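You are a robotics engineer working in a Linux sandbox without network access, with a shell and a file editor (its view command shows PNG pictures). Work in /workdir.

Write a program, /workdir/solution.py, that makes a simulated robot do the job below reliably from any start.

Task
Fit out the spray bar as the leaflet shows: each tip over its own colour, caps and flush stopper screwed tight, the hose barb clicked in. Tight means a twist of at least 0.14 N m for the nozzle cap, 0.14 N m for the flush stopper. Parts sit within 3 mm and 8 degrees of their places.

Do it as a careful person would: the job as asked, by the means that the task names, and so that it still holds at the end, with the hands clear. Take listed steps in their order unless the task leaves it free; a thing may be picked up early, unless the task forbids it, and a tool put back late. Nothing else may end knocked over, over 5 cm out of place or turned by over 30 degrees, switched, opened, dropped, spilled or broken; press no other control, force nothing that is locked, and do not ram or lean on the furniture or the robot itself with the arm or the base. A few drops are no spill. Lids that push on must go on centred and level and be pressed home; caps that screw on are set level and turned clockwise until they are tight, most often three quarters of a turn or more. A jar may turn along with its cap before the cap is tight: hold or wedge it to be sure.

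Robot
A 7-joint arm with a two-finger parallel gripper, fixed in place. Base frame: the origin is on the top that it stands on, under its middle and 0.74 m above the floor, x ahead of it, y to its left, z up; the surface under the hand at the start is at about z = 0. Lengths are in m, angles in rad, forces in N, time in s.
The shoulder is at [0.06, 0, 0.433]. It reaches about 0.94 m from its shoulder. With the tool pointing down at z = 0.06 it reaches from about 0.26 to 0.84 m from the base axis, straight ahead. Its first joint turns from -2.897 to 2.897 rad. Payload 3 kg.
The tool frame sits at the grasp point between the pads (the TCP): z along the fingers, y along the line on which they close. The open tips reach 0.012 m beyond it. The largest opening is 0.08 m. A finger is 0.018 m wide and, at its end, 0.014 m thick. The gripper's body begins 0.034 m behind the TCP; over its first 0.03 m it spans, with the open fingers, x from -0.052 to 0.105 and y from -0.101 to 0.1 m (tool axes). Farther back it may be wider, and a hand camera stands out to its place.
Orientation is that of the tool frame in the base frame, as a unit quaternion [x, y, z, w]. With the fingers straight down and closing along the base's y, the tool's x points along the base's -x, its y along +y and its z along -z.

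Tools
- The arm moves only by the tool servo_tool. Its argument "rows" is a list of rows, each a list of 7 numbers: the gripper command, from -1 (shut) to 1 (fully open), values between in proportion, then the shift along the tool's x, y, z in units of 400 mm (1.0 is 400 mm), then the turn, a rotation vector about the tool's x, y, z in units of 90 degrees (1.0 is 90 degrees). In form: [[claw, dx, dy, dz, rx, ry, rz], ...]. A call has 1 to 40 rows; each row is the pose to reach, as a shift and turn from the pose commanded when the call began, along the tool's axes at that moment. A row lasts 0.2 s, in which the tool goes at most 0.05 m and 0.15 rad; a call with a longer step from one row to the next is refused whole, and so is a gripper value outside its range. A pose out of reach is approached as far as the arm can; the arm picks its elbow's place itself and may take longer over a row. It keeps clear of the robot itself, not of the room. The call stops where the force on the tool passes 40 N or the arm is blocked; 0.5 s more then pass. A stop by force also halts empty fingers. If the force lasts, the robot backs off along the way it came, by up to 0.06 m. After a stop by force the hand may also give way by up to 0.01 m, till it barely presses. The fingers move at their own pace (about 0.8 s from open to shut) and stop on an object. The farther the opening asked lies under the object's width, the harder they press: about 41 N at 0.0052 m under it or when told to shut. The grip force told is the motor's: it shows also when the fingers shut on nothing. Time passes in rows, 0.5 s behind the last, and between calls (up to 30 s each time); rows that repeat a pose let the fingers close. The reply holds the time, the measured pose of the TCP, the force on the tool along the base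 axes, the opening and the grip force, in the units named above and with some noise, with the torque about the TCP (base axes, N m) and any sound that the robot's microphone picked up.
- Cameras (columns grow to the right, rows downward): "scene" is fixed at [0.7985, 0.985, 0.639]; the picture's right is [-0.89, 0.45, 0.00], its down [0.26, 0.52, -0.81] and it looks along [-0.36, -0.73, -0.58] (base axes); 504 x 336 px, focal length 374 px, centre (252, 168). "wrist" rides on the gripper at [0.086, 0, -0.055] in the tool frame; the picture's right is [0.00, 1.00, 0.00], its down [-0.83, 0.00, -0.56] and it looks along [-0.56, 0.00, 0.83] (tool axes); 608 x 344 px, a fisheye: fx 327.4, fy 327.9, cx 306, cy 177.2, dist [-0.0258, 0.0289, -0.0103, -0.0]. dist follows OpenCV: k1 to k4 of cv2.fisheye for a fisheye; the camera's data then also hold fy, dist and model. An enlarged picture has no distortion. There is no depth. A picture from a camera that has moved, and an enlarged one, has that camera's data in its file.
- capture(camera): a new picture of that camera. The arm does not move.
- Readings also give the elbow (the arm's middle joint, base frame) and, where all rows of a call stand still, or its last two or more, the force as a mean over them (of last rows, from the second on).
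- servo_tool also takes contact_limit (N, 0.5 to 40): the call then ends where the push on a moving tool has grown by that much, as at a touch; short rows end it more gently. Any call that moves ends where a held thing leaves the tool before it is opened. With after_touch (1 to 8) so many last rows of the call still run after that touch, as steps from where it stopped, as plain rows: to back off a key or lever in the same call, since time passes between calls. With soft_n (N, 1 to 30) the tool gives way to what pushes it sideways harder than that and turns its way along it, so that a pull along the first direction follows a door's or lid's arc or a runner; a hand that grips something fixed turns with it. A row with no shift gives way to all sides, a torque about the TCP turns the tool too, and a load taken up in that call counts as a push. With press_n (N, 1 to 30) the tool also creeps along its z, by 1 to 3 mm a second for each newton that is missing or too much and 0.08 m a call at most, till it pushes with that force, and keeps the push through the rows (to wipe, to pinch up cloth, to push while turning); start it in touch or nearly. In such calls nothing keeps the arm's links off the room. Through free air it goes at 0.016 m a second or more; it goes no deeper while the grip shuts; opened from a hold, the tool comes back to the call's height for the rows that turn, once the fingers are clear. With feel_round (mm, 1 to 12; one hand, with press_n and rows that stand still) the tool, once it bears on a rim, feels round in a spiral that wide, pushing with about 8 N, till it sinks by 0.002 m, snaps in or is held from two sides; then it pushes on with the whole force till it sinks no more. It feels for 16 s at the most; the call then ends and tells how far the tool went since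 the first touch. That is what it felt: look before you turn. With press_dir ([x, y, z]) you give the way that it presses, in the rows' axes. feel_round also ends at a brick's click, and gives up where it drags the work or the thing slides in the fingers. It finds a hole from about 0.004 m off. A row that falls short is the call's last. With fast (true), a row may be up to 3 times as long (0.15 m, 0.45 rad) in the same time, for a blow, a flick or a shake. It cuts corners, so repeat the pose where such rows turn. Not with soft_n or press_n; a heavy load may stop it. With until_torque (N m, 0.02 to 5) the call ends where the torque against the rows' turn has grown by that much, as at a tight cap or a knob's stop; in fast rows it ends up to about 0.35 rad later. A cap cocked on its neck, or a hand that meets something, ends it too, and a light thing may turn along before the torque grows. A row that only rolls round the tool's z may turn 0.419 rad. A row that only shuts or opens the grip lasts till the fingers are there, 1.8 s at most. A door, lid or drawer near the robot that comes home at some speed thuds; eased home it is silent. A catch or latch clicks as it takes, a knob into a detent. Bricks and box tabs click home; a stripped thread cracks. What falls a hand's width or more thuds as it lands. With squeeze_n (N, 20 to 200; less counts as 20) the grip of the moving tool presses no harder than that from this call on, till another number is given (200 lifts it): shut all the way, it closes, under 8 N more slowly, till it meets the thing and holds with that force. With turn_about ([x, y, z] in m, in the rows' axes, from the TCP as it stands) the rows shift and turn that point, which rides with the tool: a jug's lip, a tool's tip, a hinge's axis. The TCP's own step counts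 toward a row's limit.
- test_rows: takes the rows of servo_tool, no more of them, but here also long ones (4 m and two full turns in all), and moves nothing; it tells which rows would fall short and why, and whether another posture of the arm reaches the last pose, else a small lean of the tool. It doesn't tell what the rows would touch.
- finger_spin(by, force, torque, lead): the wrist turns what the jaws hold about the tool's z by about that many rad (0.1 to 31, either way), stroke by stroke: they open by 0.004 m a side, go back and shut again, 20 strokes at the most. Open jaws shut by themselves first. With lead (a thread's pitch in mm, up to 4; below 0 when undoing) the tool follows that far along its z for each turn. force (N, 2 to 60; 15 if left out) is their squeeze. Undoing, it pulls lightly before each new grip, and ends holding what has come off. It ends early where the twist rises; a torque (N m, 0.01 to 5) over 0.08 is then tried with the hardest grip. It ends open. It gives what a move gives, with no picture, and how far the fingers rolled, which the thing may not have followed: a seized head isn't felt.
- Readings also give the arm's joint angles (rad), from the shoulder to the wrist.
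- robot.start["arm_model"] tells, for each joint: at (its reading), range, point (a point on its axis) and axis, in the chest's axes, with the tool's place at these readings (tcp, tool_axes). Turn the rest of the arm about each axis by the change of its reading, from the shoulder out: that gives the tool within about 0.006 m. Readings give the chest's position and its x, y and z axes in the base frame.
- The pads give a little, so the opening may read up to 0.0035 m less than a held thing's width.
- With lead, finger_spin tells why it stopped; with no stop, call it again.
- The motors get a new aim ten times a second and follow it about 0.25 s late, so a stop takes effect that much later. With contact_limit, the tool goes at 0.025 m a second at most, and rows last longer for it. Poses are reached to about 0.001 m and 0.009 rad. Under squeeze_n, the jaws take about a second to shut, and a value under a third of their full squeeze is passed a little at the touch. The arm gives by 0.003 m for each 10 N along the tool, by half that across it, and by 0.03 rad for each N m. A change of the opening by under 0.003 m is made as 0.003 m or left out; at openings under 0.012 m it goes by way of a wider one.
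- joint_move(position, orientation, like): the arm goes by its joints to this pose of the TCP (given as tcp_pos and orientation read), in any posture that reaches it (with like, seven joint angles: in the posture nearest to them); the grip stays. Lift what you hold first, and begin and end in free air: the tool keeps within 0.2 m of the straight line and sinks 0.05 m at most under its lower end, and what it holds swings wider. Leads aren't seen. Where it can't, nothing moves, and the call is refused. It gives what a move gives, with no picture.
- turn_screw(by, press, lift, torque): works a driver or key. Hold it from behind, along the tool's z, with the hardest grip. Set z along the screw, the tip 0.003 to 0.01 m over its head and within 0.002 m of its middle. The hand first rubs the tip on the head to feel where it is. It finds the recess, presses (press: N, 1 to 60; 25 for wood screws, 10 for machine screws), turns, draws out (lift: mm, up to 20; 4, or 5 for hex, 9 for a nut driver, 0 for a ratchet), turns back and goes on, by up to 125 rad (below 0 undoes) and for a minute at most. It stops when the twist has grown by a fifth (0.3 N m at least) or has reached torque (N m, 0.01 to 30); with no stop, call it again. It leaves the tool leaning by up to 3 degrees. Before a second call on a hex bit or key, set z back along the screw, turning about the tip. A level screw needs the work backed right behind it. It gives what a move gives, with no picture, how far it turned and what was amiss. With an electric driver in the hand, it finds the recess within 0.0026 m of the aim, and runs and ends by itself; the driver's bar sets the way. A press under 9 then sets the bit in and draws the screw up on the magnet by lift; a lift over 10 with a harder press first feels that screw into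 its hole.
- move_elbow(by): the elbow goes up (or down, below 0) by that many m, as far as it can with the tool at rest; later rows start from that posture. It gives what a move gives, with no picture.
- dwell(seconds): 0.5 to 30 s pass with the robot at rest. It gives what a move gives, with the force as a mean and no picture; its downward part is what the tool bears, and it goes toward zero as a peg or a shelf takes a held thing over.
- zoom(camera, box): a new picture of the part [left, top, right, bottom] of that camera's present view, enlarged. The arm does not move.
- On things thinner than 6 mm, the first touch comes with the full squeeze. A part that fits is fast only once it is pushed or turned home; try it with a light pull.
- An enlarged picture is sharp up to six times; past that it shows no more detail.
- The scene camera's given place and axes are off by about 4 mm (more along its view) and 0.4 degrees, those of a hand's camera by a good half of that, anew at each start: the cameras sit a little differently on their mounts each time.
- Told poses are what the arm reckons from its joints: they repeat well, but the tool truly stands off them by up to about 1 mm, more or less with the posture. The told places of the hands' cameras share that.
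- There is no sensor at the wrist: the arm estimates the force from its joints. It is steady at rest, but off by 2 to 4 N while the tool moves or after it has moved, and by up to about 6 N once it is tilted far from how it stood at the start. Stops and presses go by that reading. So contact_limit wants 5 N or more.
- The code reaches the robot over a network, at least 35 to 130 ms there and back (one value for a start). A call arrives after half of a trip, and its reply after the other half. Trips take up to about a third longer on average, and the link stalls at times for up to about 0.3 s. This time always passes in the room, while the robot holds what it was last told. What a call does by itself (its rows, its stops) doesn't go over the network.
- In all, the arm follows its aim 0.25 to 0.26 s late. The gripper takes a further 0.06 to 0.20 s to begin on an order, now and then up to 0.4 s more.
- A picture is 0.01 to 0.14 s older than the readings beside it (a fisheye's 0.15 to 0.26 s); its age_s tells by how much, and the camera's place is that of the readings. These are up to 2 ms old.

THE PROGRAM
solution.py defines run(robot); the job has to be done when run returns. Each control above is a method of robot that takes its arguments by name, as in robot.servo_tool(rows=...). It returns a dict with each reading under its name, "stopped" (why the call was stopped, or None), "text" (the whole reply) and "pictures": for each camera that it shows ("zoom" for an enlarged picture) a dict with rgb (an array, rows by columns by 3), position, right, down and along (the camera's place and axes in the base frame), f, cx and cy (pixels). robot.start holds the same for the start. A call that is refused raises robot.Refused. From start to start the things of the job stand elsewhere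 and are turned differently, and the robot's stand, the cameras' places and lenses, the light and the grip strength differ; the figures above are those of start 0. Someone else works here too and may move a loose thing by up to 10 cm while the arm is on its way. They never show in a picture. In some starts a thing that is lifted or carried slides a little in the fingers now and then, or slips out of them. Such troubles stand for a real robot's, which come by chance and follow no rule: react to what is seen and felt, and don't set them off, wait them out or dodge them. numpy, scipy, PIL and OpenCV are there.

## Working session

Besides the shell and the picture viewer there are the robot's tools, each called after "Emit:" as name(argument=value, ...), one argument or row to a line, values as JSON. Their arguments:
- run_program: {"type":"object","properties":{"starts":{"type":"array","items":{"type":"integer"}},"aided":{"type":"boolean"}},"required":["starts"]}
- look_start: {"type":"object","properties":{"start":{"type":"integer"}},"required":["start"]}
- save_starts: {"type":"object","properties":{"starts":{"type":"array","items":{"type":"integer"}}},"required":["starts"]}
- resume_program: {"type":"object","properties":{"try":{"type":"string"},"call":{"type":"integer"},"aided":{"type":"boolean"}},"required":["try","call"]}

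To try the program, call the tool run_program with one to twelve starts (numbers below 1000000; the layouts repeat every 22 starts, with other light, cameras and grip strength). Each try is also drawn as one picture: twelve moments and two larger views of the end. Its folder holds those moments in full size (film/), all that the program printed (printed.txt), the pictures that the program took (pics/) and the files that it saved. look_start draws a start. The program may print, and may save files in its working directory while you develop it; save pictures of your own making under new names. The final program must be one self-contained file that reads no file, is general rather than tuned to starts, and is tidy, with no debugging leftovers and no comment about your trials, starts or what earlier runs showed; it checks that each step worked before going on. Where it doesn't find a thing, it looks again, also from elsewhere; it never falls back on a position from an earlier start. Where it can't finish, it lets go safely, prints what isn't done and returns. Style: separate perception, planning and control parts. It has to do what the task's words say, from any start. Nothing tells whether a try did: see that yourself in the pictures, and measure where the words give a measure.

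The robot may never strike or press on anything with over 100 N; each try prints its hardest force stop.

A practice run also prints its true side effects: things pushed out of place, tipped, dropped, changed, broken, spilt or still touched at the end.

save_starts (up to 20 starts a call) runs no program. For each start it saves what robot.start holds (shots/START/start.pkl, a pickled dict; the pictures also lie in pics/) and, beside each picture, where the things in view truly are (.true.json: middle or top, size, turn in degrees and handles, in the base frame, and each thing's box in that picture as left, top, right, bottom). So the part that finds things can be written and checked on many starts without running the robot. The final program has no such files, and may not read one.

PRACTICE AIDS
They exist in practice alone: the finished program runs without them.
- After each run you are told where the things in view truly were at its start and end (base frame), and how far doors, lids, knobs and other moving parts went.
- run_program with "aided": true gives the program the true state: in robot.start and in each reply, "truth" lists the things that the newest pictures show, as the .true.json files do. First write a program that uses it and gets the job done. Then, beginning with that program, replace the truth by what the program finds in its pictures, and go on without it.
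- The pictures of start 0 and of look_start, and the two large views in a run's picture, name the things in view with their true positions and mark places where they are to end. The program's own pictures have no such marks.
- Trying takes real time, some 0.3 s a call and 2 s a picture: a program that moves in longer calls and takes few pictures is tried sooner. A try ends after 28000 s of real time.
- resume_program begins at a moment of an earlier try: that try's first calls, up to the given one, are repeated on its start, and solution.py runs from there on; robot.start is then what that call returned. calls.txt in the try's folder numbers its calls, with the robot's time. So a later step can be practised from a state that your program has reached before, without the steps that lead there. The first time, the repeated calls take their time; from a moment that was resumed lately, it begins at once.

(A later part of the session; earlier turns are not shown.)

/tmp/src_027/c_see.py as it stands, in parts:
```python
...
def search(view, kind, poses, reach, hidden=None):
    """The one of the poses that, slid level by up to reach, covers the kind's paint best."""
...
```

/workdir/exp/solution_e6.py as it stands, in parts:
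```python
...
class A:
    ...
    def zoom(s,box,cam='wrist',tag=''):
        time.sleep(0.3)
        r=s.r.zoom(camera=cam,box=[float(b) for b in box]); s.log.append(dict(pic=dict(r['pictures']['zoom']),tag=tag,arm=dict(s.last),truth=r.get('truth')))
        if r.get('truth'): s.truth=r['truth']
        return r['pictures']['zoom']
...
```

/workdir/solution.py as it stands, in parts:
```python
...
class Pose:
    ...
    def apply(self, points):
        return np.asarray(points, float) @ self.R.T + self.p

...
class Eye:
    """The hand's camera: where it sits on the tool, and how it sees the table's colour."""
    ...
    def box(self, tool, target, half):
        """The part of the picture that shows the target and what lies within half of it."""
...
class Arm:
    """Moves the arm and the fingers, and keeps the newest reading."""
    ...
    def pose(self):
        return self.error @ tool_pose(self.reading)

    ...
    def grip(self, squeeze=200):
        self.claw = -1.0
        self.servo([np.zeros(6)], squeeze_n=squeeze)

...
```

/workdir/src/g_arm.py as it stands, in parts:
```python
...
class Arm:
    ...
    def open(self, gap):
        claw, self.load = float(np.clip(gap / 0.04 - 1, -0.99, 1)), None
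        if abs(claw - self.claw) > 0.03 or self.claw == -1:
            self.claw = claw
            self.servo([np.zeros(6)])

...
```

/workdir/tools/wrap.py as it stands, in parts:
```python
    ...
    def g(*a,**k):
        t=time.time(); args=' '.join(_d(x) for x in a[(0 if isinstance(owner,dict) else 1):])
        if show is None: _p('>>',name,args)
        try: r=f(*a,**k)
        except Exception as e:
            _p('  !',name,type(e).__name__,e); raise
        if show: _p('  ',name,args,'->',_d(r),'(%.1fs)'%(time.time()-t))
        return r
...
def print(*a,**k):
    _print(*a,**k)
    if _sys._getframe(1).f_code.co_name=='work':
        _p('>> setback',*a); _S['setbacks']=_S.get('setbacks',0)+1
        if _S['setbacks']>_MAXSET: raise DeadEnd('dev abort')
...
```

Emit:
run_program(
  starts=[147,151,139,145],
  aided=true,
)

```text
start 147: the program ran to its end; ended at 1137 s after 607 calls; force stops 1, the hardest at 40 N; side effects: none; picture: runs/034_start147/film.png
truly, at the start (base frame, m): nozzle strainer middle [0.644, 0.207, 0.017], turned 57.0 degrees; rubber seal middle [0.647, 0.371, 0.017], turned -135.0 degrees; green nozzle tip middle [0.373, -0.084, 0.008], turned -111.0 degrees; nozzle strainer middle [0.573, 0.219, 0.017], turned -59.0 degrees; rubber seal middle [0.612, 0.336, 0.017], turned -135.0 degrees; purple nozzle tip middle [0.294, -0.248, 0.008], turned 134.0 degrees; nozzle strainer middle [0.746, 0.407, 0.017], turned 5.0 degrees; rubber seal middle [0.576, 0.3, 0.017], turned -135.0 degrees; yellow nozzle tip middle [0.42, 0.055, 0.008], turned -92.0 degrees; nozzle cap middle [0.24, 0.157, 0.01], turned -11.0 degrees; nozzle cap middle [0.173, -0.277, 0.01], turned -80.0 degrees; nozzle cap middle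 [0.315, -0.105, 0.01], turned 104.0 degrees; hose barb middle [0.427, 0.373, 0.009], turned -82.0 degrees; flush stopper middle [0.363, 0.168, 0.008], turned 168.0 degrees; leaflet middle [0.576, -0.083, 0.133], turned -136.0 degrees; orange nozzle tip middle [0.214, -0.161, 0.019], turned -135.0 degrees
truly, at the end (base frame, m): green nozzle tip middle [0.463, 0.159, 0.09], turned -108.0 degrees; purple nozzle tip middle [0.399, 0.095, 0.09], turned 135.0 degrees; yellow nozzle tip middle [0.336, 0.032, 0.09], turned -64.0 degrees; nozzle cap middle [0.336, 0.032, 0.078], turned -60.0 degrees; nozzle cap middle [0.4, 0.095, 0.078], turned 16.0 degrees; nozzle cap middle [0.463, 0.159, 0.078], turned -165.0 degrees; hose barb middle [0.518, 0.214, 0.071], turned 104.0 degrees; flush stopper middle [0.281, -0.023, 0.067], turned 0.0 degrees; orange nozzle tip middle [0.214, -0.161, 0.019], turned -135.0 degrees; leaflet middle [0.576, -0.083, 0.133], turned -136.0 degrees
flush stopper, FLUSH: it slipped out of the fingers
The spray bar is fitted out.
real 1402 s views 121

start 151: the program ran to its end; ended at 529 s after 251 calls; force stops 0; side effects: none; picture: runs/034_start151/film.png
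truly, at the start (base frame, m): nozzle strainer middle [0.718, 0.271, 0.017], turned -101.0 degrees; rubber seal middle [0.647, 0.442, 0.017], turned -135.0 degrees; green nozzle tip middle [0.217, -0.166, 0.008], turned 75.0 degrees; nozzle strainer middle [0.409, 0.217, 0.017], turned -16.0 degrees; rubber seal middle [0.612, 0.407, 0.017], turned -135.0 degrees; purple nozzle tip middle [0.137, -0.232, 0.008], turned 40.0 degrees; nozzle strainer middle [0.748, 0.479, 0.017], turned -137.0 degrees; rubber seal middle [0.576, 0.371, 0.017], turned -135.0 degrees; yellow nozzle tip middle [0.402, -0.015, 0.008], turned 127.0 degrees; nozzle cap middle [0.253, 0.147, 0.01], turned 106.0 degrees; nozzle cap middle [0.299, 0.194, 0.01], turned -145.0 degrees; nozzle cap middle [0.361, 0.062, 0.01], turned -70.0 degrees; hose barb middle [0.339, -0.062, 0.009], turned -82.0 degrees; flush stopper middle [0.425, 0.126, 0.008], turned -97.0 degrees; leaflet middle [0.675, -0.035, 0.133], turned -129.0 degrees; orange nozzle tip middle [0.214, -0.091, 0.019], turned -135.0 degrees
truly, at the end (base frame, m): nozzle strainer middle [0.336, 0.103, 0.071], turned -114.0 degrees; rubber seal middle [0.647, 0.442, 0.017], turned -135.0 degrees; green nozzle tip middle [0.217, -0.166, 0.008], turned 75.0 degrees; nozzle strainer middle [0.427, 0.221, 0.008], turned -83.0 degrees; rubber seal middle [0.612, 0.407, 0.017], turned -135.0 degrees; purple nozzle tip middle [0.137, -0.232, 0.008], turned 40.0 degrees; nozzle strainer middle [0.4, 0.167, 0.071], turned 103.0 degrees; rubber seal middle [0.576, 0.371, 0.017], turned -135.0 degrees; yellow nozzle tip middle [0.402, -0.015, 0.008], turned 127.0 degrees; nozzle cap middle [0.253, 0.147, 0.01], turned 106.0 degrees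; nozzle cap middle [0.299, 0.194, 0.01], turned -145.0 degrees; nozzle cap middle [0.361, 0.062, 0.01], turned -70.0 degrees; hose barb middle [0.339, -0.062, 0.009], turned -82.0 degrees; flush stopper middle [0.425, 0.126, 0.008], turned -97.0 degrees; leaflet middle [0.675, -0.035, 0.133], turned -129.0 degrees; orange nozzle tip middle [0.214, -0.091, 0.019], turned -135.0 degrees
strainer, middle nozzle: the fingers missed it
strainer, third nozzle: the fingers missed it
strainer, third nozzle: no free way leads there
strainer, third nozzle: no free way leads there
strainer, third nozzle: no free way leads there
strainer, third nozzle: no free way leads there
Giving up: dev abort
Not done: strainer (third nozzle), seal (first nozzle), seal (middle nozzle), seal (third nozzle), yellow tip (first nozzle), purple tip (middle nozzle), green tip (third nozzle), cap (first nozzle), cap (middle nozzle), cap (third nozzle), hose barb (IN), flush stopper (FLUSH)
real 595 s views 74

start 139: the program ran to its end; ended at 1123 s after 578 calls; force stops 0; side effects: none; picture: runs/034_start139/film.png
truly, at the start (base frame, m): nozzle strainer middle [0.605, -0.292, 0.017], turned -98.0 degrees; rubber seal middle [0.77, -0.145, 0.017], turned -180.0 degrees; green nozzle tip middle [0.333, -0.234, 0.008], turned 4.0 degrees; nozzle strainer middle [0.592, -0.22, 0.017], turned -3.0 degrees; rubber seal middle [0.72, -0.145, 0.017], turned -180.0 degrees; nozzle strainer middle [0.315, -0.082, 0.017], turned 53.0 degrees; rubber seal middle [0.67, -0.145, 0.017], turned -180.0 degrees; yellow nozzle tip middle [0.427, -0.194, 0.008], turned 167.0 degrees; nozzle cap middle [0.458, -0.114, 0.01], turned 57.0 degrees; nozzle cap middle [0.268,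 -0.222, 0.01], turned 51.0 degrees; nozzle cap middle [0.199, -0.318, 0.01], turned 171.0 degrees; hose barb middle [0.539, -0.217, 0.009], turned 66.0 degrees; flush stopper middle [0.404, -0.025, 0.008], turned 142.0 degrees; leaflet middle [0.443, -0.501, 0.133], turned 167.0 degrees; orange nozzle tip middle [0.087, -0.215, 0.019], turned 180.0 degrees
truly, at the end (base frame, m): green nozzle tip middle [0.49, -0.165, 0.09], turned 17.0 degrees; purple nozzle tip middle [0.4, -0.165, 0.09], turned 173.0 degrees; yellow nozzle tip middle [0.31, -0.165, 0.09], turned -176.0 degrees; nozzle cap middle [0.4, -0.165, 0.078], turned 0.0 degrees; nozzle cap middle [0.49, -0.165, 0.078], turned 89.0 degrees; nozzle cap middle [0.31, -0.165, 0.078], turned -1.0 degrees; hose barb middle [0.568, -0.165, 0.071], turned 61.0 degrees; flush stopper middle [0.232, -0.165, 0.067], turned 165.0 degrees; orange nozzle tip middle [0.087, -0.215, 0.019], turned 180.0 degrees; leaflet middle [0.443, -0.501, 0.133], turned 167.0 degrees
The spray bar is fitted out.
real 1378 s views 116

start 145: the program ran to its end; ended at 484 s after 162 calls; force stops 0; side effects: none; picture: runs/034_start145/film.png
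truly, at the start (base frame, m): nozzle strainer middle [0.862, -0.213, 0.017], turned 60.0 degrees; green nozzle tip middle [0.216, -0.178, 0.008], turned 91.0 degrees; nozzle strainer middle [0.489, -0.153, 0.017], turned -69.0 degrees; purple nozzle tip middle [0.298, -0.134, 0.008], turned -54.0 degrees; nozzle strainer middle [0.442, -0.337, 0.022], turned -104.0 degrees; rubber seal middle [0.67, -0.195, 0.017], turned -180.0 degrees; yellow nozzle tip middle [0.336, -0.251, 0.008], turned 176.0 degrees; nozzle cap middle [0.208, -0.296, 0.01], turned -61.0 degrees; nozzle cap middle [0.29, -0.353, 0.01], turned -42.0 degrees; nozzle cap middle [0.16, -0.39, 0.01], turned -60.0 degrees; hose barb middle [0.289, -0.264, 0.009], turned -91.0 degrees; flush stopper middle [0.425, -0.176, 0.008], turned -107.0 degrees; orange nozzle tip middle [0.087, -0.265, 0.019], turned 180.0 degrees; measuring jug middle [-0.12, -0.62, 0.073], turned 163.0 degrees; leaflet middle [0.5, -0.546, 0.133], turned -179.0 degrees
truly, at the end (base frame, m): nozzle strainer middle [0.94, -0.224, 0.017], turned 57.0 degrees; rubber seal middle [0.77, -0.195, 0.017], turned -180.0 degrees; nozzle strainer middle [0.489, -0.153, 0.017], turned -69.0 degrees; rubber seal middle [0.72, -0.195, 0.017], turned -180.0 degrees; nozzle strainer middle [0.31, -0.215, 0.071], turned -71.0 degrees; rubber seal middle [0.67, -0.195, 0.017], turned -180.0 degrees; yellow nozzle tip middle [0.336, -0.251, 0.008], turned 176.0 degrees; nozzle cap middle [0.208, -0.296, 0.01], turned -61.0 degrees; nozzle cap middle [0.29, -0.353, 0.01], turned -42.0 degrees; nozzle cap middle [0.16, -0.39, 0.01], turned -60.0 degrees; hose barb middle [0.289, -0.264, 0.009], turned -91.0 degrees; flush stopper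 middle [0.425, -0.176, 0.008], turned -107.0 degrees
strainer, middle nozzle: no free way leads there
strainer, middle nozzle: no free way leads there
strainer, middle nozzle: no free way leads there
strainer, middle nozzle: no free way leads there
strainer, middle nozzle: no free way leads there
strainer, middle nozzle: no free way leads there
Giving up: dev abort
Not done: strainer (middle nozzle), strainer (third nozzle), seal (first nozzle), seal (middle nozzle), seal (third nozzle), yellow tip (first nozzle), purple tip (middle nozzle), green tip (third nozzle), cap (first nozzle), cap (middle nozzle), cap (third nozzle), hose barb (IN), flush stopper (FLUSH)
real 658 s views 51
```

```bash
cd /workdir; cat > tools/cut.sh <<'E'
#!/bin/sh
# cut.sh RUN PATTERN N [SKIP] : N condensed lines of the trace from the (SKIP+1)-th match on
f=runs/$1/trace.txt; n=$(grep -n -- "$2" $f | sed -n "$((${4:-0}+1))p" | cut -d: -f1); n=$((n-${B:-0}))
sed -n "$n,$((n+$3))p" $f | sed 's/TRUE nozzle strainer/S/g; s/TRUE rubber seal/R/g; s/TRUE //g; s/Mz [-0-9.]* //; s/q7 [-0-9.]* //; s/contact_limit/cl/; s/  */ /g; s/\[ /[/g' | cut -c1-${W:-170}
E
chmod +x tools/cut.sh; tools/cut.sh 034_start145 ">> do strainer middle" 60
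```

```text
>> do strainer middle nozzle
 #79 servo 25 t168 [777.3 -290.9 99.4] F [-0.5, 0.2, -1.9] gap 14.9 (3.2s)
 #80 servo 10 t171 [857.2 -210.8 102.1] F [-1.1, -0.6, -3.5] gap 14.9 (2.0s)
 steer dq [0.45 1.3 -0.01 -2.43 -0.06 0.98 -2.67] qoff 0.59 
 go [30] -> <way [857.8 -211.9 103. ] c0.4 pitch-9 yaw160 n1 gap15> (5.2s)
 #81 view 27
 examine <strainer [861.9 -213.1 16.6] fl0.1 tilt0 yaw-1 m0.73> -> None (8.4s)
>> scan [0.8619 -0.2131 0.0166]
 #82 servo 1 t173 [857.4 -210.8 102.5] F [0.2, -1.3, -2.1] gap 79.9 (1.0s)
 #83 servo 10 t176 [856.3 -210.2 339.3] F [0.5, -1.0, -1.1] gap 79.9 (1.4s)
 steer dq [0.09 -0.21 0. -0.27 0.06 0.44 -0.08] qoff 0.59 
 #84 joint 0 t178 [830.4 -187.3 265.9] F [0.6, -1.7, -2.5] gap 79.9 qerr0.01 (1.2s)
 go [30] -> <way [830.7 -187.5 266.5] c0.1 pitch-34 yaw140 n1 gap80> (3.7s)
 #85 view 28
 take_in <view 28> -> None (1.1s)
 #86 joint 0 t184 [889.2 -223.1 171.9] F [-1.2, -1.9, -1.3] gap 79.9 qerr0.02 (2.6s)
 #87 servo 4 t185 [888. -223.3 83.1] F [-1.0, 0.5, -1.5] gap 79.9 (0.9s)
 steer dq [-0.01 0.28 0.02 -0.28 -0.04 -0. 0.02] qoff 0.02 
 go [9] -> <way [888.5 -223.4 83.5] c1.8 pitch31 yaw0 n1 gap80> (3.5s)
 #88 view 29
 #89 servo 18 t191 [690.1 -117.1 379.5] F [0.8, -2.0, -2.5] gap 79.9 (2.9s)
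 steer dq [0.02 -1.14 0.07 1.03 -0.35 0.62 1.03] qoff 0.38 
 #90 servo 16 t195 [890.8 -137.8 106.2] F [-0.9, 0.5, -2.4] gap 79.9 (2.5s)
 steer dq [-0.2 1.1 0.31 -1.12 -0.72 -0.24 0.91] qoff 0.58 
 go [9] -> <way [891.4 -138.3 107.6] c2.6 pitch31 yaw-60 n1 gap80> (5.4s)
 #91 view 30 S [0.94, -0.224, 0.017] tilt0 yaw57.0 z[0.0, 0.033]
 take_in <view 29> -> None (2.4s)
 take_in <view 30> -> None (1.2s)
 examine <strainer [940.8 -223.7 14.6] fl-2.0 tilt0 yaw-0 m0.87> -> <strainer [940.4 -223.8 16.4] fl-0.2 tilt0 yaw-5 m0.75> (20.6s)
>> drag <strainer [940.4 -223.8 16.4] fl-0.2 tilt0 yaw-5 m0.75> generator
 ! go Setback no free way leads there
 ! drag Setback no free way leads there
 ! do Setback no free way leads there
>> setback strainer, middle nozzle: no free way leads there
>> do strainer first nozzle
 #92 joint 0 t227 [818.7 -250.5 102.8] F [-0.3, -0.1, -0.4] gap 79.9 qerr0.01 (13.2s)
 #93 joint 0 t229 [721.6 -297.1 106.3] F [-0.9, -1.3, -2.7] gap 79.9 qerr0.01 (1.5s)
 #94 joint 0 t230 [606.4 -294.6 117.1] F [0.3, -0.1, -0.2] gap 79.9 qerr0.01 (1.1s)
 #95 joint 0 t232 [467.6 -261.6 131.6] F [1.5, -0.6, -2.1] gap 79.9 qerr0.02 (1.1s)
 #96 joint 0 t233 [299.1 -214.8 147.5] F [1.8, -1.4, -0.9] gap 79.9 qerr0.04 (1.0s)
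 go [30] -> <way [298.6 -214.6 147.3] c0.5 pitch6 yaw0 n1 gap80> (18.0s)
 #97 view 31 S [0.31, -0.215, 0.071] tilt0 yaw-71.0 z[0.054, 0.087]
>> check_seat <strainer [310.4 -214.9 70.4] fl53.8 tilt0 yaw28 m1.00>
 #98 view 32 S [0.31, -0.215, 0.071] tilt0 yaw-71.0 z[0.054, 0.087]
 fit [<view 32>] <strainer [310.3 -215.2 71. ] fl54.4 tilt0 yaw29 m1.00> moved [-0.2 -0.3 0.6]
 sits_right <view 32> <strainer [310.4 -214.9 70.4] fl53.8 tilt0 yaw28 m1.00> Site -> <strainer [310.4 -214.9 70.4] fl53.8 tilt0 yaw29 m1.00> (0.0s)
>> do strainer middle nozzle
 #99 joint 0 t237 [512.9 -259.7 134.9] F [-2.1, -1.4, -0.9] gap 79.9 qerr0.03 (1.6s)
 #100 joint 0 t239 [684.6 -276. 119.7] F [0.0, -0.6, -1.0] gap 79.9 qerr0.01 (1.0s)
 #101 joint 0 t241 [810.5 -259.4 100.3] F [-1.7, 0.3, -1.7] gap 79.9 qerr0.01 (1.1s)
 #102 joint 0 t242 [891.1 -205.6 85.7] F [0.4, -2.4, -0.2] gap 79.9 qerr0.02 (1.6s)
 go [9] -> <way [891.4 -205.6 85.3] c1.8 pitch31 yaw-20 n1 gap80> (5.3s)
 #103 view 33
 #104 servo 8 t246 [890.6 -138.2 106.2] F [1.8, 0.7, -1.3] gap 79.9 (1.8s)
 steer dq [0.13 0.01 0.02 -0.18 -0.49 0.45 1.09] qoff 0.50 
 go [9] -> <way [891.4 -138.3 107.6] c3.2 pitch31 yaw-60 n1 gap80> (1.9s)
 #105 view 34 S [0.94, -0.224, 0.017] tilt0 yaw57.0 z[0.0, 0.033]
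 take_in <view 33> -> None (1.7s)
 take_in <view 34> -> None (0.9s)
 examine <strainer [940.4 -223.8 16.4] fl-0.2 tilt0 yaw-5 m0.75> -> <strainer [939.8 -223.6 16.4] fl-0.2 tilt0 yaw-2 m0.70> (16.7s)
>> drag <strainer [939.8 -223.6 16.4] fl-0.2 tilt0 yaw-2 m0.70> generator
```

```bash
cd /workdir && B=14 tools/cut.sh 034_start151 "the fingers missed" 20; echo ......; B=22 tools/cut.sh 034_start151 "setback strainer, third nozzle: the fingers missed" 62
```

```text
 take_in <view 28> -> None (0.5s)
 examine <strainer [746.7 477.7 16.9] fl0.3 tilt0 yaw-0 m0.73> -> <strainer [749.1 479.4 16.8] fl0.2 tilt0 yaw-2 m0.90> (16.0s)
>> pick <strainer [749.1 479.4 16.8] fl0.2 tilt0 yaw-2 m0.90> chain
 #100 servo 1 t203 [742.5 447.8 97.9] F [0.1, 1.5, 0.1] gap 19.7 (2.1s)
 #101 servo 8 t205 [750.2 480.6 100. ] F [-0.4, 0.9, -0.1] gap 19.7 (1.8s)
 steer dq [-0.06 -0.04 0.24 0.14 -0.49 -0.39 0.95] qoff 0.63 
 go chain -> <way [750. 480.2 40.2] c3.9 pitch24 yaw40 n2 gap20> (4.1s)
 #103 view 29 S [0.748, 0.479, 0.017] tilt0 yaw-137.0 z[0.0, 0.033]
 fit [<view 29>] <strainer [749.3 478.9 16.8] fl0.3 tilt0 yaw-2 m0.93> moved [0.2 -0.5 0. ]
 #104 servo 21 {'cl': 7} t210 [749.9 480.2 40.6] F [-0.2, 1.2, 0.1] gap 19.7 (2.5s)
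 feel_along [[750.2 479.8 100.2] [750.2 479.8 40.2]] -> 0.0000 (2.5s)
 #105 servo 1 {'squeeze_n': 200} t212 [749.8 480.2 40.5] F [0.4, 1.4, -0.1] gap 0.0 (0.8s)
 #106 servo 1 t213 [749.9 480.2 40.5] F [0.4, 1.5, -0.1] gap 19.9 (0.8s)
 #107 servo 6 t214 [750.2 479.8 99.7] F [-0.3, 0.7, 0.4] gap 19.9 (1.1s)
 ! pick Setback the fingers missed it
 ! do Setback the fingers missed it
>> setback strainer, middle nozzle: the fingers missed it
>> do strainer first nozzle
 #108 servo 4 t216 [750.1 479.7 179.5] F [0.2, 0.9, 0.2] gap 19.9 (1.0s)
 steer dq [0.03 -0.2 -0. 0.17 -0.05 0.04 -0. ] qoff 0.07 
 #109 joint 0 t218 [682.3 275.6 191.2] F [0.9, 1.3, -0.8] gap 19.9 qerr0.01 (1.4s)
......
 go [30] -> <way [408.6 220.8 103.7] c0.3 pitch-9 yaw100 n1 gap14> (3.5s)
 #165 view 45
 take_in <view 44> -> None (1.0s)
 take_in <view 45> -> None (0.3s)
 examine <strainer [407.2 217.6 17.8] fl1.3 tilt0 yaw2 m0.69> -> <strainer [409.8 216.6 16.7] fl0.2 tilt0 yaw7 m0.71> (14.3s)
>> pick <strainer [409.8 216.6 16.7] fl0.2 tilt0 yaw7 m0.71> chain
 #166 servo 1 t343 [409.2 220.8 104.2] F [-1.0, -0.4, -0.3] gap 20.6 (3.1s)
 #167 servo 4 t344 [408.5 221. 184.6] F [-0.7, 0.4, 0.2] gap 20.6 (1.0s)
 steer dq [0.08 -0.3 -0.19 0.08 -0.49 0.17 0.33] qoff 0.25 
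 #168 joint 0 t346 [410.8 215.4 180.2] F [0.4, -0.8, -0.6] gap 20.6 qerr0.01 (1.6s)
 #169 servo 4 t348 [410.5 215.7 100. ] F [-1.2, -1.4, -0.9] gap 20.6 (1.4s)
 steer dq [-0. 0.27 -0.02 -0.12 -0.28 -0.09 0.28] qoff 0.05 
 go chain -> <way [410.5 215.7 40.1] c4.8 pitch-24 yaw130 n2 gap20> (7.3s)
 #171 view 46 S [0.409, 0.217, 0.017] tilt0 yaw-16.0 z[0.0, 0.033]
 fit [<view 46>] <strainer [410.2 216.7 16.7] fl0.2 tilt0 yaw7 m0.80> moved [0.4 0.1 0. ]
 #172 servo 21 {'cl': 7} t353 [410.4 216. 40. ] F [0.1, -0.4, 1.1] gap 20.6 (2.5s)
 feel_along [[410.9 215.8 100.1] [410.9 215.8 40.1]] -> 0.0000 (2.5s)
 #173 servo 1 {'squeeze_n': 200} t354 [410.9 216.8 42.6] F [0.1, -0.6, 7.1] gap 0.0 (0.7s)
 #174 servo 1 t356 [411. 216.7 42.9] F [0.2, -0.7, -0.3] gap 19.9 (1.1s)
 #175 servo 5 t357 [410.2 214.6 97.5] F [0.2, 0.2, -0.6] gap 19.9 (0.9s)
 ! pick Setback the fingers missed it
 ! do Setback the fingers missed it
>> setback strainer, third nozzle: the fingers missed it
>> do strainer first nozzle
 #176 servo 4 t359 [410.3 214.3 177.8] F [-0.6, -0.9, -0.2] gap 19.9 (1.0s)
 steer dq [0.03 -0.27 0. 0.12 0.26 0.09 -0.28] qoff 0.08 
 #177 joint 0 t362 [342.1 90.9 187.4] F [0.9, 0.8, 0.7] gap 19.9 qerr0.08 (1.9s)
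 #178 servo 2 t364 [341.8 92.2 147.8] F [-0.1, 0.7, 0.3] gap 19.9 (0.6s)
 steer dq [-0.18 0.1 0.17 -0.01 0.03 0.1 -0.05] qoff 0.09 
 go [30] -> <way [341.5 91.6 147.6] c0.5 pitch6 yaw120 n1 gap20> (3.6s)
 #179 view 47 S [0.336, 0.103, 0.071] tilt0 yaw-114.0 z[0.054, 0.087]
>> check_seat <strainer [336.1 102.3 70.7] fl54.2 tilt0 yaw-15 m1.00>
 #180 view 48 S [0.336, 0.103, 0.071] tilt0 yaw-114.0 z[0.054, 0.087]
 fit [<view 48>] <strainer [336.5 102.4 70.7] fl54.1 tilt1 yaw-15 m1.00> moved [0.5 0.1 -0. ]
 sits_right <view 48> <strainer [336.1 102.3 70.7] fl54.2 tilt0 yaw-15 m1.00> Site -> <strainer [336.1 102.3 70.7] fl54.2 tilt0 yaw-15 m1.00> (0.0s)
>> do strainer middle nozzle
 #181 servo 2 t366 [340.7 92.9 188. ] F [0.3, 1.0, -0.9] gap 19.9 (0.9s)
 steer dq [0.09 -0.11 -0.06 0. -0.13 -0.09 0.16] qoff 0.05 
 #182 joint 0 t370 [391.2 173.8 187.5] F [0.0, 0.1, -1.0] gap 19.9 qerr0.04 (2.6s)
 #183 servo 2 t371 [391.3 173.3 147.9] F [-0.3, -1.1, -1.1] gap 19.9 (0.6s)
 steer dq [-0.02 0.16 -0.04 -0.05 -0.28 -0.11 0.23] qoff 0.08 
 go [30] -> <way [391.2 173.8 147.6] c0.2 pitch6 yaw-40 n1 gap20> (4.2s)
 #184 view 49 S [0.4, 0.167, 0.071] tilt0 yaw103.0 z[0.054, 0.087] flush stopper [0.425, 0.126, 0.008] tilt114 yaw-97.0 z[-0.006, 0.023]
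>> check_seat <strainer [399.9 165.7 70.7] fl54.2 tilt0 yaw-119 m1.00>
 #185 view 50 S [0.4, 0.167, 0.071] tilt0 yaw103.0 z[0.054, 0.087] flush stopper [0.425, 0.126, 0.008] tilt114 yaw-97.0 z[-0.006, 0.023]
 fit [<view 50>] <strainer [400.4 166.3 71.6] fl55.0 tilt1 yaw-118 m1.00> moved [0.5 0.6 0.9]
 sits_right <view 50> <strainer [399.9 165.7 70.7] fl54.2 tilt0 yaw-119 m1.00> Site -> <strainer [399.9 165.7 70.7] fl54.2 tilt0 yaw-118 m1.00> (0.0s)
>> do strainer third nozzle
 #186 servo 3 t373 [383.3 171.2 200.2] F [-0.4, -0.8, -0.3] gap 19.9 (0.9s)
 steer dq [-0. -0.22 0.08 0.07 0.6 0.17 -0.62] qoff 0.21 
 #187 servo 5 t375 [414.3 215.8 103.3] F [-0.8, 0.6, -1.4] gap 19.9 (0.9s)
 steer dq [0.27 0.43 -0.19 -0.3 0.42 -0.01 -0.58] qoff 0.37 
 go [30] -> <way [413.9 215.8 103.1] c0.1 pitch-9 yaw-20 n1 gap20> (1.9s)
 #188 view 51
 #189 servo 4 t377 [414.4 215. 183.9] F [0.0, -0.3, -1.1] gap 19.9 (1.1s)
 steer dq [0.03 -0.26 0. 0.05 0.12 0.21 -0.06] qoff 0.07 
 #190 joint 0 t380 [417.1 200.5 172.2] F [-0.5, 1.0, -0.6] gap 19.9 qerr0.01 (1.9s)
 #191 servo 4 t382 [416.4 200.2 91.1] F [-0.1, 1.5, -0.4] gap 19.9 (0.9s)
 steer dq [-0.04 0.27 -0.01 -0.17 0.45 0.06 -0.5 ] qoff 0.12 
 go [30] -> <way [416.9 200.4 91.1] c1.6 pitch-22 yaw-120 n1 gap20> (3.9s)
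 #192 view 52
 take_in <view 51> -> None (0.2s)
 take_in <view 52> -> None (0.3s)
```

```bash
cd /workdir && cat > tools/picks.py <<'E'
import glob,re,sys
kind=sys.argv[1]; rows=[]
for r in sorted(x for p in sys.argv[2:] for x in glob.glob('/workdir/runs/%s*'%p)):
    try: L=open(r+'/trace.txt').read().split('\n')
    except: continue
    for i,l in enumerate(L):
        if l.startswith('>> pick <') and kind in l:
            B=[]
            for x in L[i+1:]:
                if x.startswith('>> '): break
                B.append(x)
            B='\n'.join(B); g=re.search(r'go .* <way \[(.*?)\] c([\d.]+) pitch([-\d]+)',B); s=re.search(r'squeeze.*t\d+ \[(.*?)\] F \[(.*?)\].*gap ([\d.]+)',B); h=re.search(r'in hand.* m([\d.]+)> moved (.*\])',B)
            if g and s: rows.append((int(g[3]),r[-12:].replace('_start',':'),re.search(r'fl[-\d.]+ tilt\d+',l)[0],'c'+g[2],'z%s'%g[1].split()[2],'dz%.1f'%(float(s[1].split()[2])-float(g[1].split()[2])),'Fz'+s[2].split()[2],'gap'+s[3],h and re.sub(r'\s+',' ',h[2]) or 'MISS'))
for x in sorted(rows): print(*x)
E
python tools/picks.py strainer 025 027 034 | awk '$1!=0'; python tools/picks.py strainer 025 027 034 | awk '$1==0' | head -12
```

```text
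-42 025:119 fl-0.2 tilt82 c4.5 z14.3 dz1.0 Fz4.2 gap6.6 [0.7 0.4 0.2] [-0.9 0.6 1.4]
-36 027:127 fl-0.5 tilt0 c4.5 z39.3 dz0.8 Fz3.4 gap6.6 [ 0.5 -0.3 0.4] [0.6 0. 1. ]
-36 027:131 fl0.2 tilt0 c4.4 z40. dz0.7 Fz2.8 gap6.4 [-0.7 0.1 -4.9] [-0.3 -2.5 -0.6]
-24 027:129 fl-0.2 tilt0 c4.9 z39.7 dz0.4 Fz2.6 gap5.9 [ 0.5 -0. 0.4] [0.2 0.2 0. ]
-24 034:151 fl0.2 tilt0 c4.8 z40.1 dz2.5 Fz7.1 gap0.0 MISS
-24 034:151 fl0.2 tilt82 c3.5 z15.8 dz0.4 Fz-0.1 gap6.5 [ 0.1 0.3 -0.1] [-0.3 -0. 1. ]
-12 025:118 fl-0.1 tilt0 c2.8 z39.4 dz-0.3 Fz0.3 gap6.8 [0.2 0.4 0. ] [-0.9 0.2 -0.5]
-12 034:147 fl-0.4 tilt0 c2.8 z39. dz0.8 Fz0.0 gap6.5 [ 0.1 -0.1 0.1] [ 0.6 -0.1 0.3]
-6 027:121 fl-0.4 tilt82 c5.4 z15.6 dz-0.8 Fz1.2 gap6.7 [ 0. -0.1 0. ] [-0. -0. -0.2]
6 025:116 fl-0.2 tilt82 c4.8 z16.4 dz-0.2 Fz-1.7 gap6.5 [-0.1 -0.2 -0.3] [ 0.1 -0.5 1.1]
12 025:114 fl0.1 tilt0 c2.9 z39.5 dz-1.1 Fz1.7 gap6.5 [-0.3 -0. -0.3] [ 0.3 0.1 -0. ]
12 025:120 fl-0.1 tilt82 c3.9 z16.2 dz-1.2 Fz1.4 gap6.6 [-0.3 0.2 -0.6] [-0.2 -1.2 -1.6]
12 027:122 fl5.1 tilt0 c2.8 z44.5 dz0.0 Fz2.5 gap6.6 [-0.3 0.2 -0.2] [-0.9 -0. 0.4]
12 027:125 fl-0.0 tilt0 c2.9 z39.4 dz-0.2 Fz-0.2 gap6.8 [-0.1 0.1 -0.1] [-0.3 -0. 0.1]
12 027:126 fl-0.1 tilt0 c2.8 z39.3 dz0.7 Fz2.1 gap6.2 [0.2 0. 0.1] [-0. -0.1 0. ]
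12 027:128 fl0.1 tilt82 c3.5 z16.5 dz-0.4 Fz-1.3 gap6.5 [-0.1 0.2 -0.1] [-0.2 -0.1 -1.1]
14 034:151 fl0.2 tilt82 c0.8 z14.9 dz0.8 Fz3.4 gap32.1 [-0.7 -0.1 -0.8] [-0.8 -0. 0.9]
24 025:116 fl-0.3 tilt0 c3.5 z39.6 dz1.5 Fz1.6 gap6.5 [-0. 0.4 -0.4] [-1.4 0.9 1.2]
24 025:119 fl-0.2 tilt0 c4.2 z39.7 dz1.0 Fz-1.6 gap6.6 [-0.1 0. -0. ] [-0. -0.1 0. ]
24 027:123 fl-0.3 tilt0 c3.7 z39.6 dz0.7 Fz3.1 gap6.1 [-0.7 0.2 -0.2] [-0. -0.2 0. ]
24 027:129 fl-0.2 tilt0 c3.8 z39.7 dz0.0 Fz0.2 gap6.6 [-0.1 0.3 -0.1] [-0.7 0.1 0.6]
24 034:151 fl0.2 tilt0 c3.9 z40.2 dz0.3 Fz-0.1 gap0.0 MISS
0 025:110 fl-0.3 tilt0 c1.9 z38.2 dz-0.3 Fz1.6 gap6.7 [ 0.2 -0.1 0.1] [0.6 0.1 0.1]
0 025:110 fl-0.3 tilt0 c2.0 z38.2 dz1.5 Fz1.5 gap6.4 [ 0.1 -0.2 -0. ] [ 1. 0.3 -0.1]
0 025:110 fl-0.3 tilt0 c2.2 z38.2 dz0.0 Fz0.5 gap6.7 [-0.6 -0.2 -0.4] [ 0.9 0.1 -0.1]
0 025:111 fl-0.2 tilt0 c2.0 z38.3 dz0.3 Fz-1.1 gap6.1 [0.1 0. 0.1] [ 0. -0.2 -0. ]
0 025:111 fl-0.3 tilt0 c1.9 z38.2 dz0.6 Fz-1.7 gap5.9 [0.1 0. 0. ] [-0. -0.1 -0. ]
0 025:111 fl-0.3 tilt0 c2.0 z38.2 dz0.1 Fz-1.0 gap6.5 [-0.6 -0.1 -0.3] [ 0.6 -0.1 -0. ]
0 025:112 fl-0.2 tilt0 c1.9 z38.3 dz-0.1 Fz2.0 gap6.4 [-0.3 0.2 -0.2] [-0.7 -0. -0. ]
0 025:112 fl-0.2 tilt0 c1.9 z38.3 dz3.4 Fz7.7 gap6.4 [ 1. -0.2 0.5] [ 1. 0.1 -0.1]
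0 025:112 fl-0.2 tilt0 c2.2 z38.3 dz0.5 Fz2.2 gap6.2 [0.1 0.1 0.1] [-0.1 -0.1 0. ]
0 025:113 fl-0.2 tilt0 c1.9 z38.3 dz-0.4 Fz-0.4 gap6.8 [ 0. -0. 0.] [ 0. -0.1 -0. ]
0 025:113 fl-0.3 tilt0 c1.9 z38.2 dz0.8 Fz2.9 gap6.5 [ 0. -0.3 -0. ] [1.2 0.2 0.1]
0 025:113 fl-0.3 tilt0 c2.0 z38.3 dz-0.8 Fz0.5 gap6.5 [0.1 0.2 0.1] [-0. -0.1 0.1]
```

```bash
cd /workdir && grep -n ">> pick\|>> drag\|>> lay\|setback\|>> put" runs/034_start151/trace.txt | cut -c1-150; grep "calib" runs/034_start151/trace.txt | tail -1; cat > /tmp/x.py <<'E'

def run(robot):
    arm=Arm(robot); eye=Eye(robot.start); arm.claw=arm.gap/0.04-1
    def shot():
        time.sleep(0.3); robot.zoom(camera="wrist",box=eye.box(arm.pose,arm.pose.apply([0,0,0.012]),0.025)); print(arm.reading['tcp_pos'],arm.gap,arm.reading['wrist_force'])
    shot()
    for g in (0.013,0.009):
        arm.open(g); shot()
    arm.grip(); shot()
E
cat src/[a-z]_*.py /tmp/x.py > solution.py
```

```text
159:>> pick <strainer [718.6 269.7  16.8] fl0.2 tilt0 yaw-2 m0.87> chain
172:>> put [336.1 102.3  54.2] first nozzle
207:>> pick <strainer [749.1 479.4  16.8] fl0.2 tilt0 yaw-2 m0.90> chain
221:>> setback strainer, middle nozzle: the fingers missed it
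262:>> pick <strainer [748.6 427.7   7.8] fl0.2 tilt82 yaw-44 m0.80> chain
275:>> lay_down [399.9 165.7  54.2]
296:>> pick <strainer [440.3 424.1   7.8] fl0.2 tilt82 yaw45 m0.80> chain
311:>> put [399.9 165.7  54.2] middle nozzle
342:>> pick <strainer [409.8 216.6  16.7] fl0.2 tilt0 yaw7 m0.71> chain
359:>> setback strainer, third nozzle: the fingers missed it
401:>> drag <strainer [427.4 220.5   7.8] fl0.2 tilt82 yaw3 m0.76> generator
405:>> setback strainer, third nozzle: no free way leads there
451:>> drag <strainer [427.3 220.3   7.8] fl0.2 tilt82 yaw3 m0.74> generator
455:>> setback strainer, third nozzle: no free way leads there
503:>> drag <strainer [427.3 220.7   7.8] fl0.2 tilt82 yaw3 m0.74> generator
507:>> setback strainer, third nozzle: no free way leads there
555:>> drag <strainer [426.5 220.8   7.8] fl0.2 tilt82 yaw3 m0.66> generator
559:>> setback strainer, third nozzle: no free way leads there
   calib 16 19 bar [ 399.9 -165.6    0.2] 44.80 mount [ 1.6 -0.2  3.8] [-3.9 -5.4  1.4] joints [-0.   0.5 -0.4 -0.6 -2.5 -0.  -5.3] res 0.31 0.63
```

Emit:
resume_program(
  try="034_start151",
  call=104,
  aided=true,
)

```text
start 151: the program crashed; ended at 211 s after 0 calls; force stops 0; side effects: sb strainer2 is still touched; picture: runs/035_start151/film.png
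truly, at the start (base frame, m): nozzle strainer middle [0.718, 0.271, 0.017], turned -101.0 degrees; rubber seal middle [0.647, 0.442, 0.017], turned -135.0 degrees; green nozzle tip middle [0.217, -0.166, 0.008], turned 75.0 degrees; nozzle strainer middle [0.409, 0.217, 0.017], turned -16.0 degrees; rubber seal middle [0.612, 0.407, 0.017], turned -135.0 degrees; purple nozzle tip middle [0.137, -0.232, 0.008], turned 40.0 degrees; nozzle strainer middle [0.748, 0.479, 0.017], turned -137.0 degrees; rubber seal middle [0.576, 0.371, 0.017], turned -135.0 degrees; yellow nozzle tip middle [0.402, -0.015, 0.008], turned 127.0 degrees; nozzle cap middle [0.253, 0.147, 0.01], turned 106.0 degrees; nozzle cap middle [0.299, 0.194, 0.01], turned -145.0 degrees; nozzle cap middle [0.361, 0.062, 0.01], turned -70.0 degrees; hose barb middle [0.339, -0.062, 0.009], turned -82.0 degrees; flush stopper middle [0.425, 0.126, 0.008], turned -97.0 degrees; leaflet middle [0.675, -0.035, 0.133], turned -129.0 degrees; orange nozzle tip middle [0.214, -0.091, 0.019], turned -135.0 degrees
truly, at the end (base frame, m): rubber seal middle [0.647, 0.442, 0.017], turned -135.0 degrees; nozzle strainer middle [0.752, 0.484, 0.017], turned -120.0 degrees; nozzle cap middle [0.299, 0.194, 0.01], turned -145.0 degrees; hose clip carton middle [1.061, 0.219, 0.04], turned -131.0 degrees
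Traceback (most recent call last):
  File "solution.py", line 2121, in run
    arm=Arm(robot); eye=Eye(robot.start); arm.claw=arm.gap/0.04-1
                        ~~~^^^^^^^^^^^^^
  File "solution.py", line 386, in __init__
    picture = start["pictures"]["wrist"]
              ~~~~~~~~~~~~~~~~~^^^^^^^^^
KeyError: 'wrist'
```

```bash
cd /workdir && ls && wc -l src/*.py && cat tools/build.sh
```

```text
exp
pics
runs
shots
solution.py
src
start0
tools
   107 src/a_head.py
   247 src/b_shapes.py
   269 src/c_see.py
   389 src/d_find.py
    93 src/e_kin.py
   435 src/f_plan.py
   273 src/g_arm.py
   305 src/h_job.py
    65 src/kin.py
  2183 total
#!/bin/sh
# build.sh [dev [extra.py]] : writes solution.py
cd /workdir
if [ "$1" = dev ]; then cat src/[a-z]_*.py tools/wrap.py $2 > solution.py; else cat src/[a-z]_*.py > solution.py; fi
python3 -c "exec(compile(open('solution.py').read().replace(\"open('trace.txt','w')\",'None'),'solution.py','exec'))"
```

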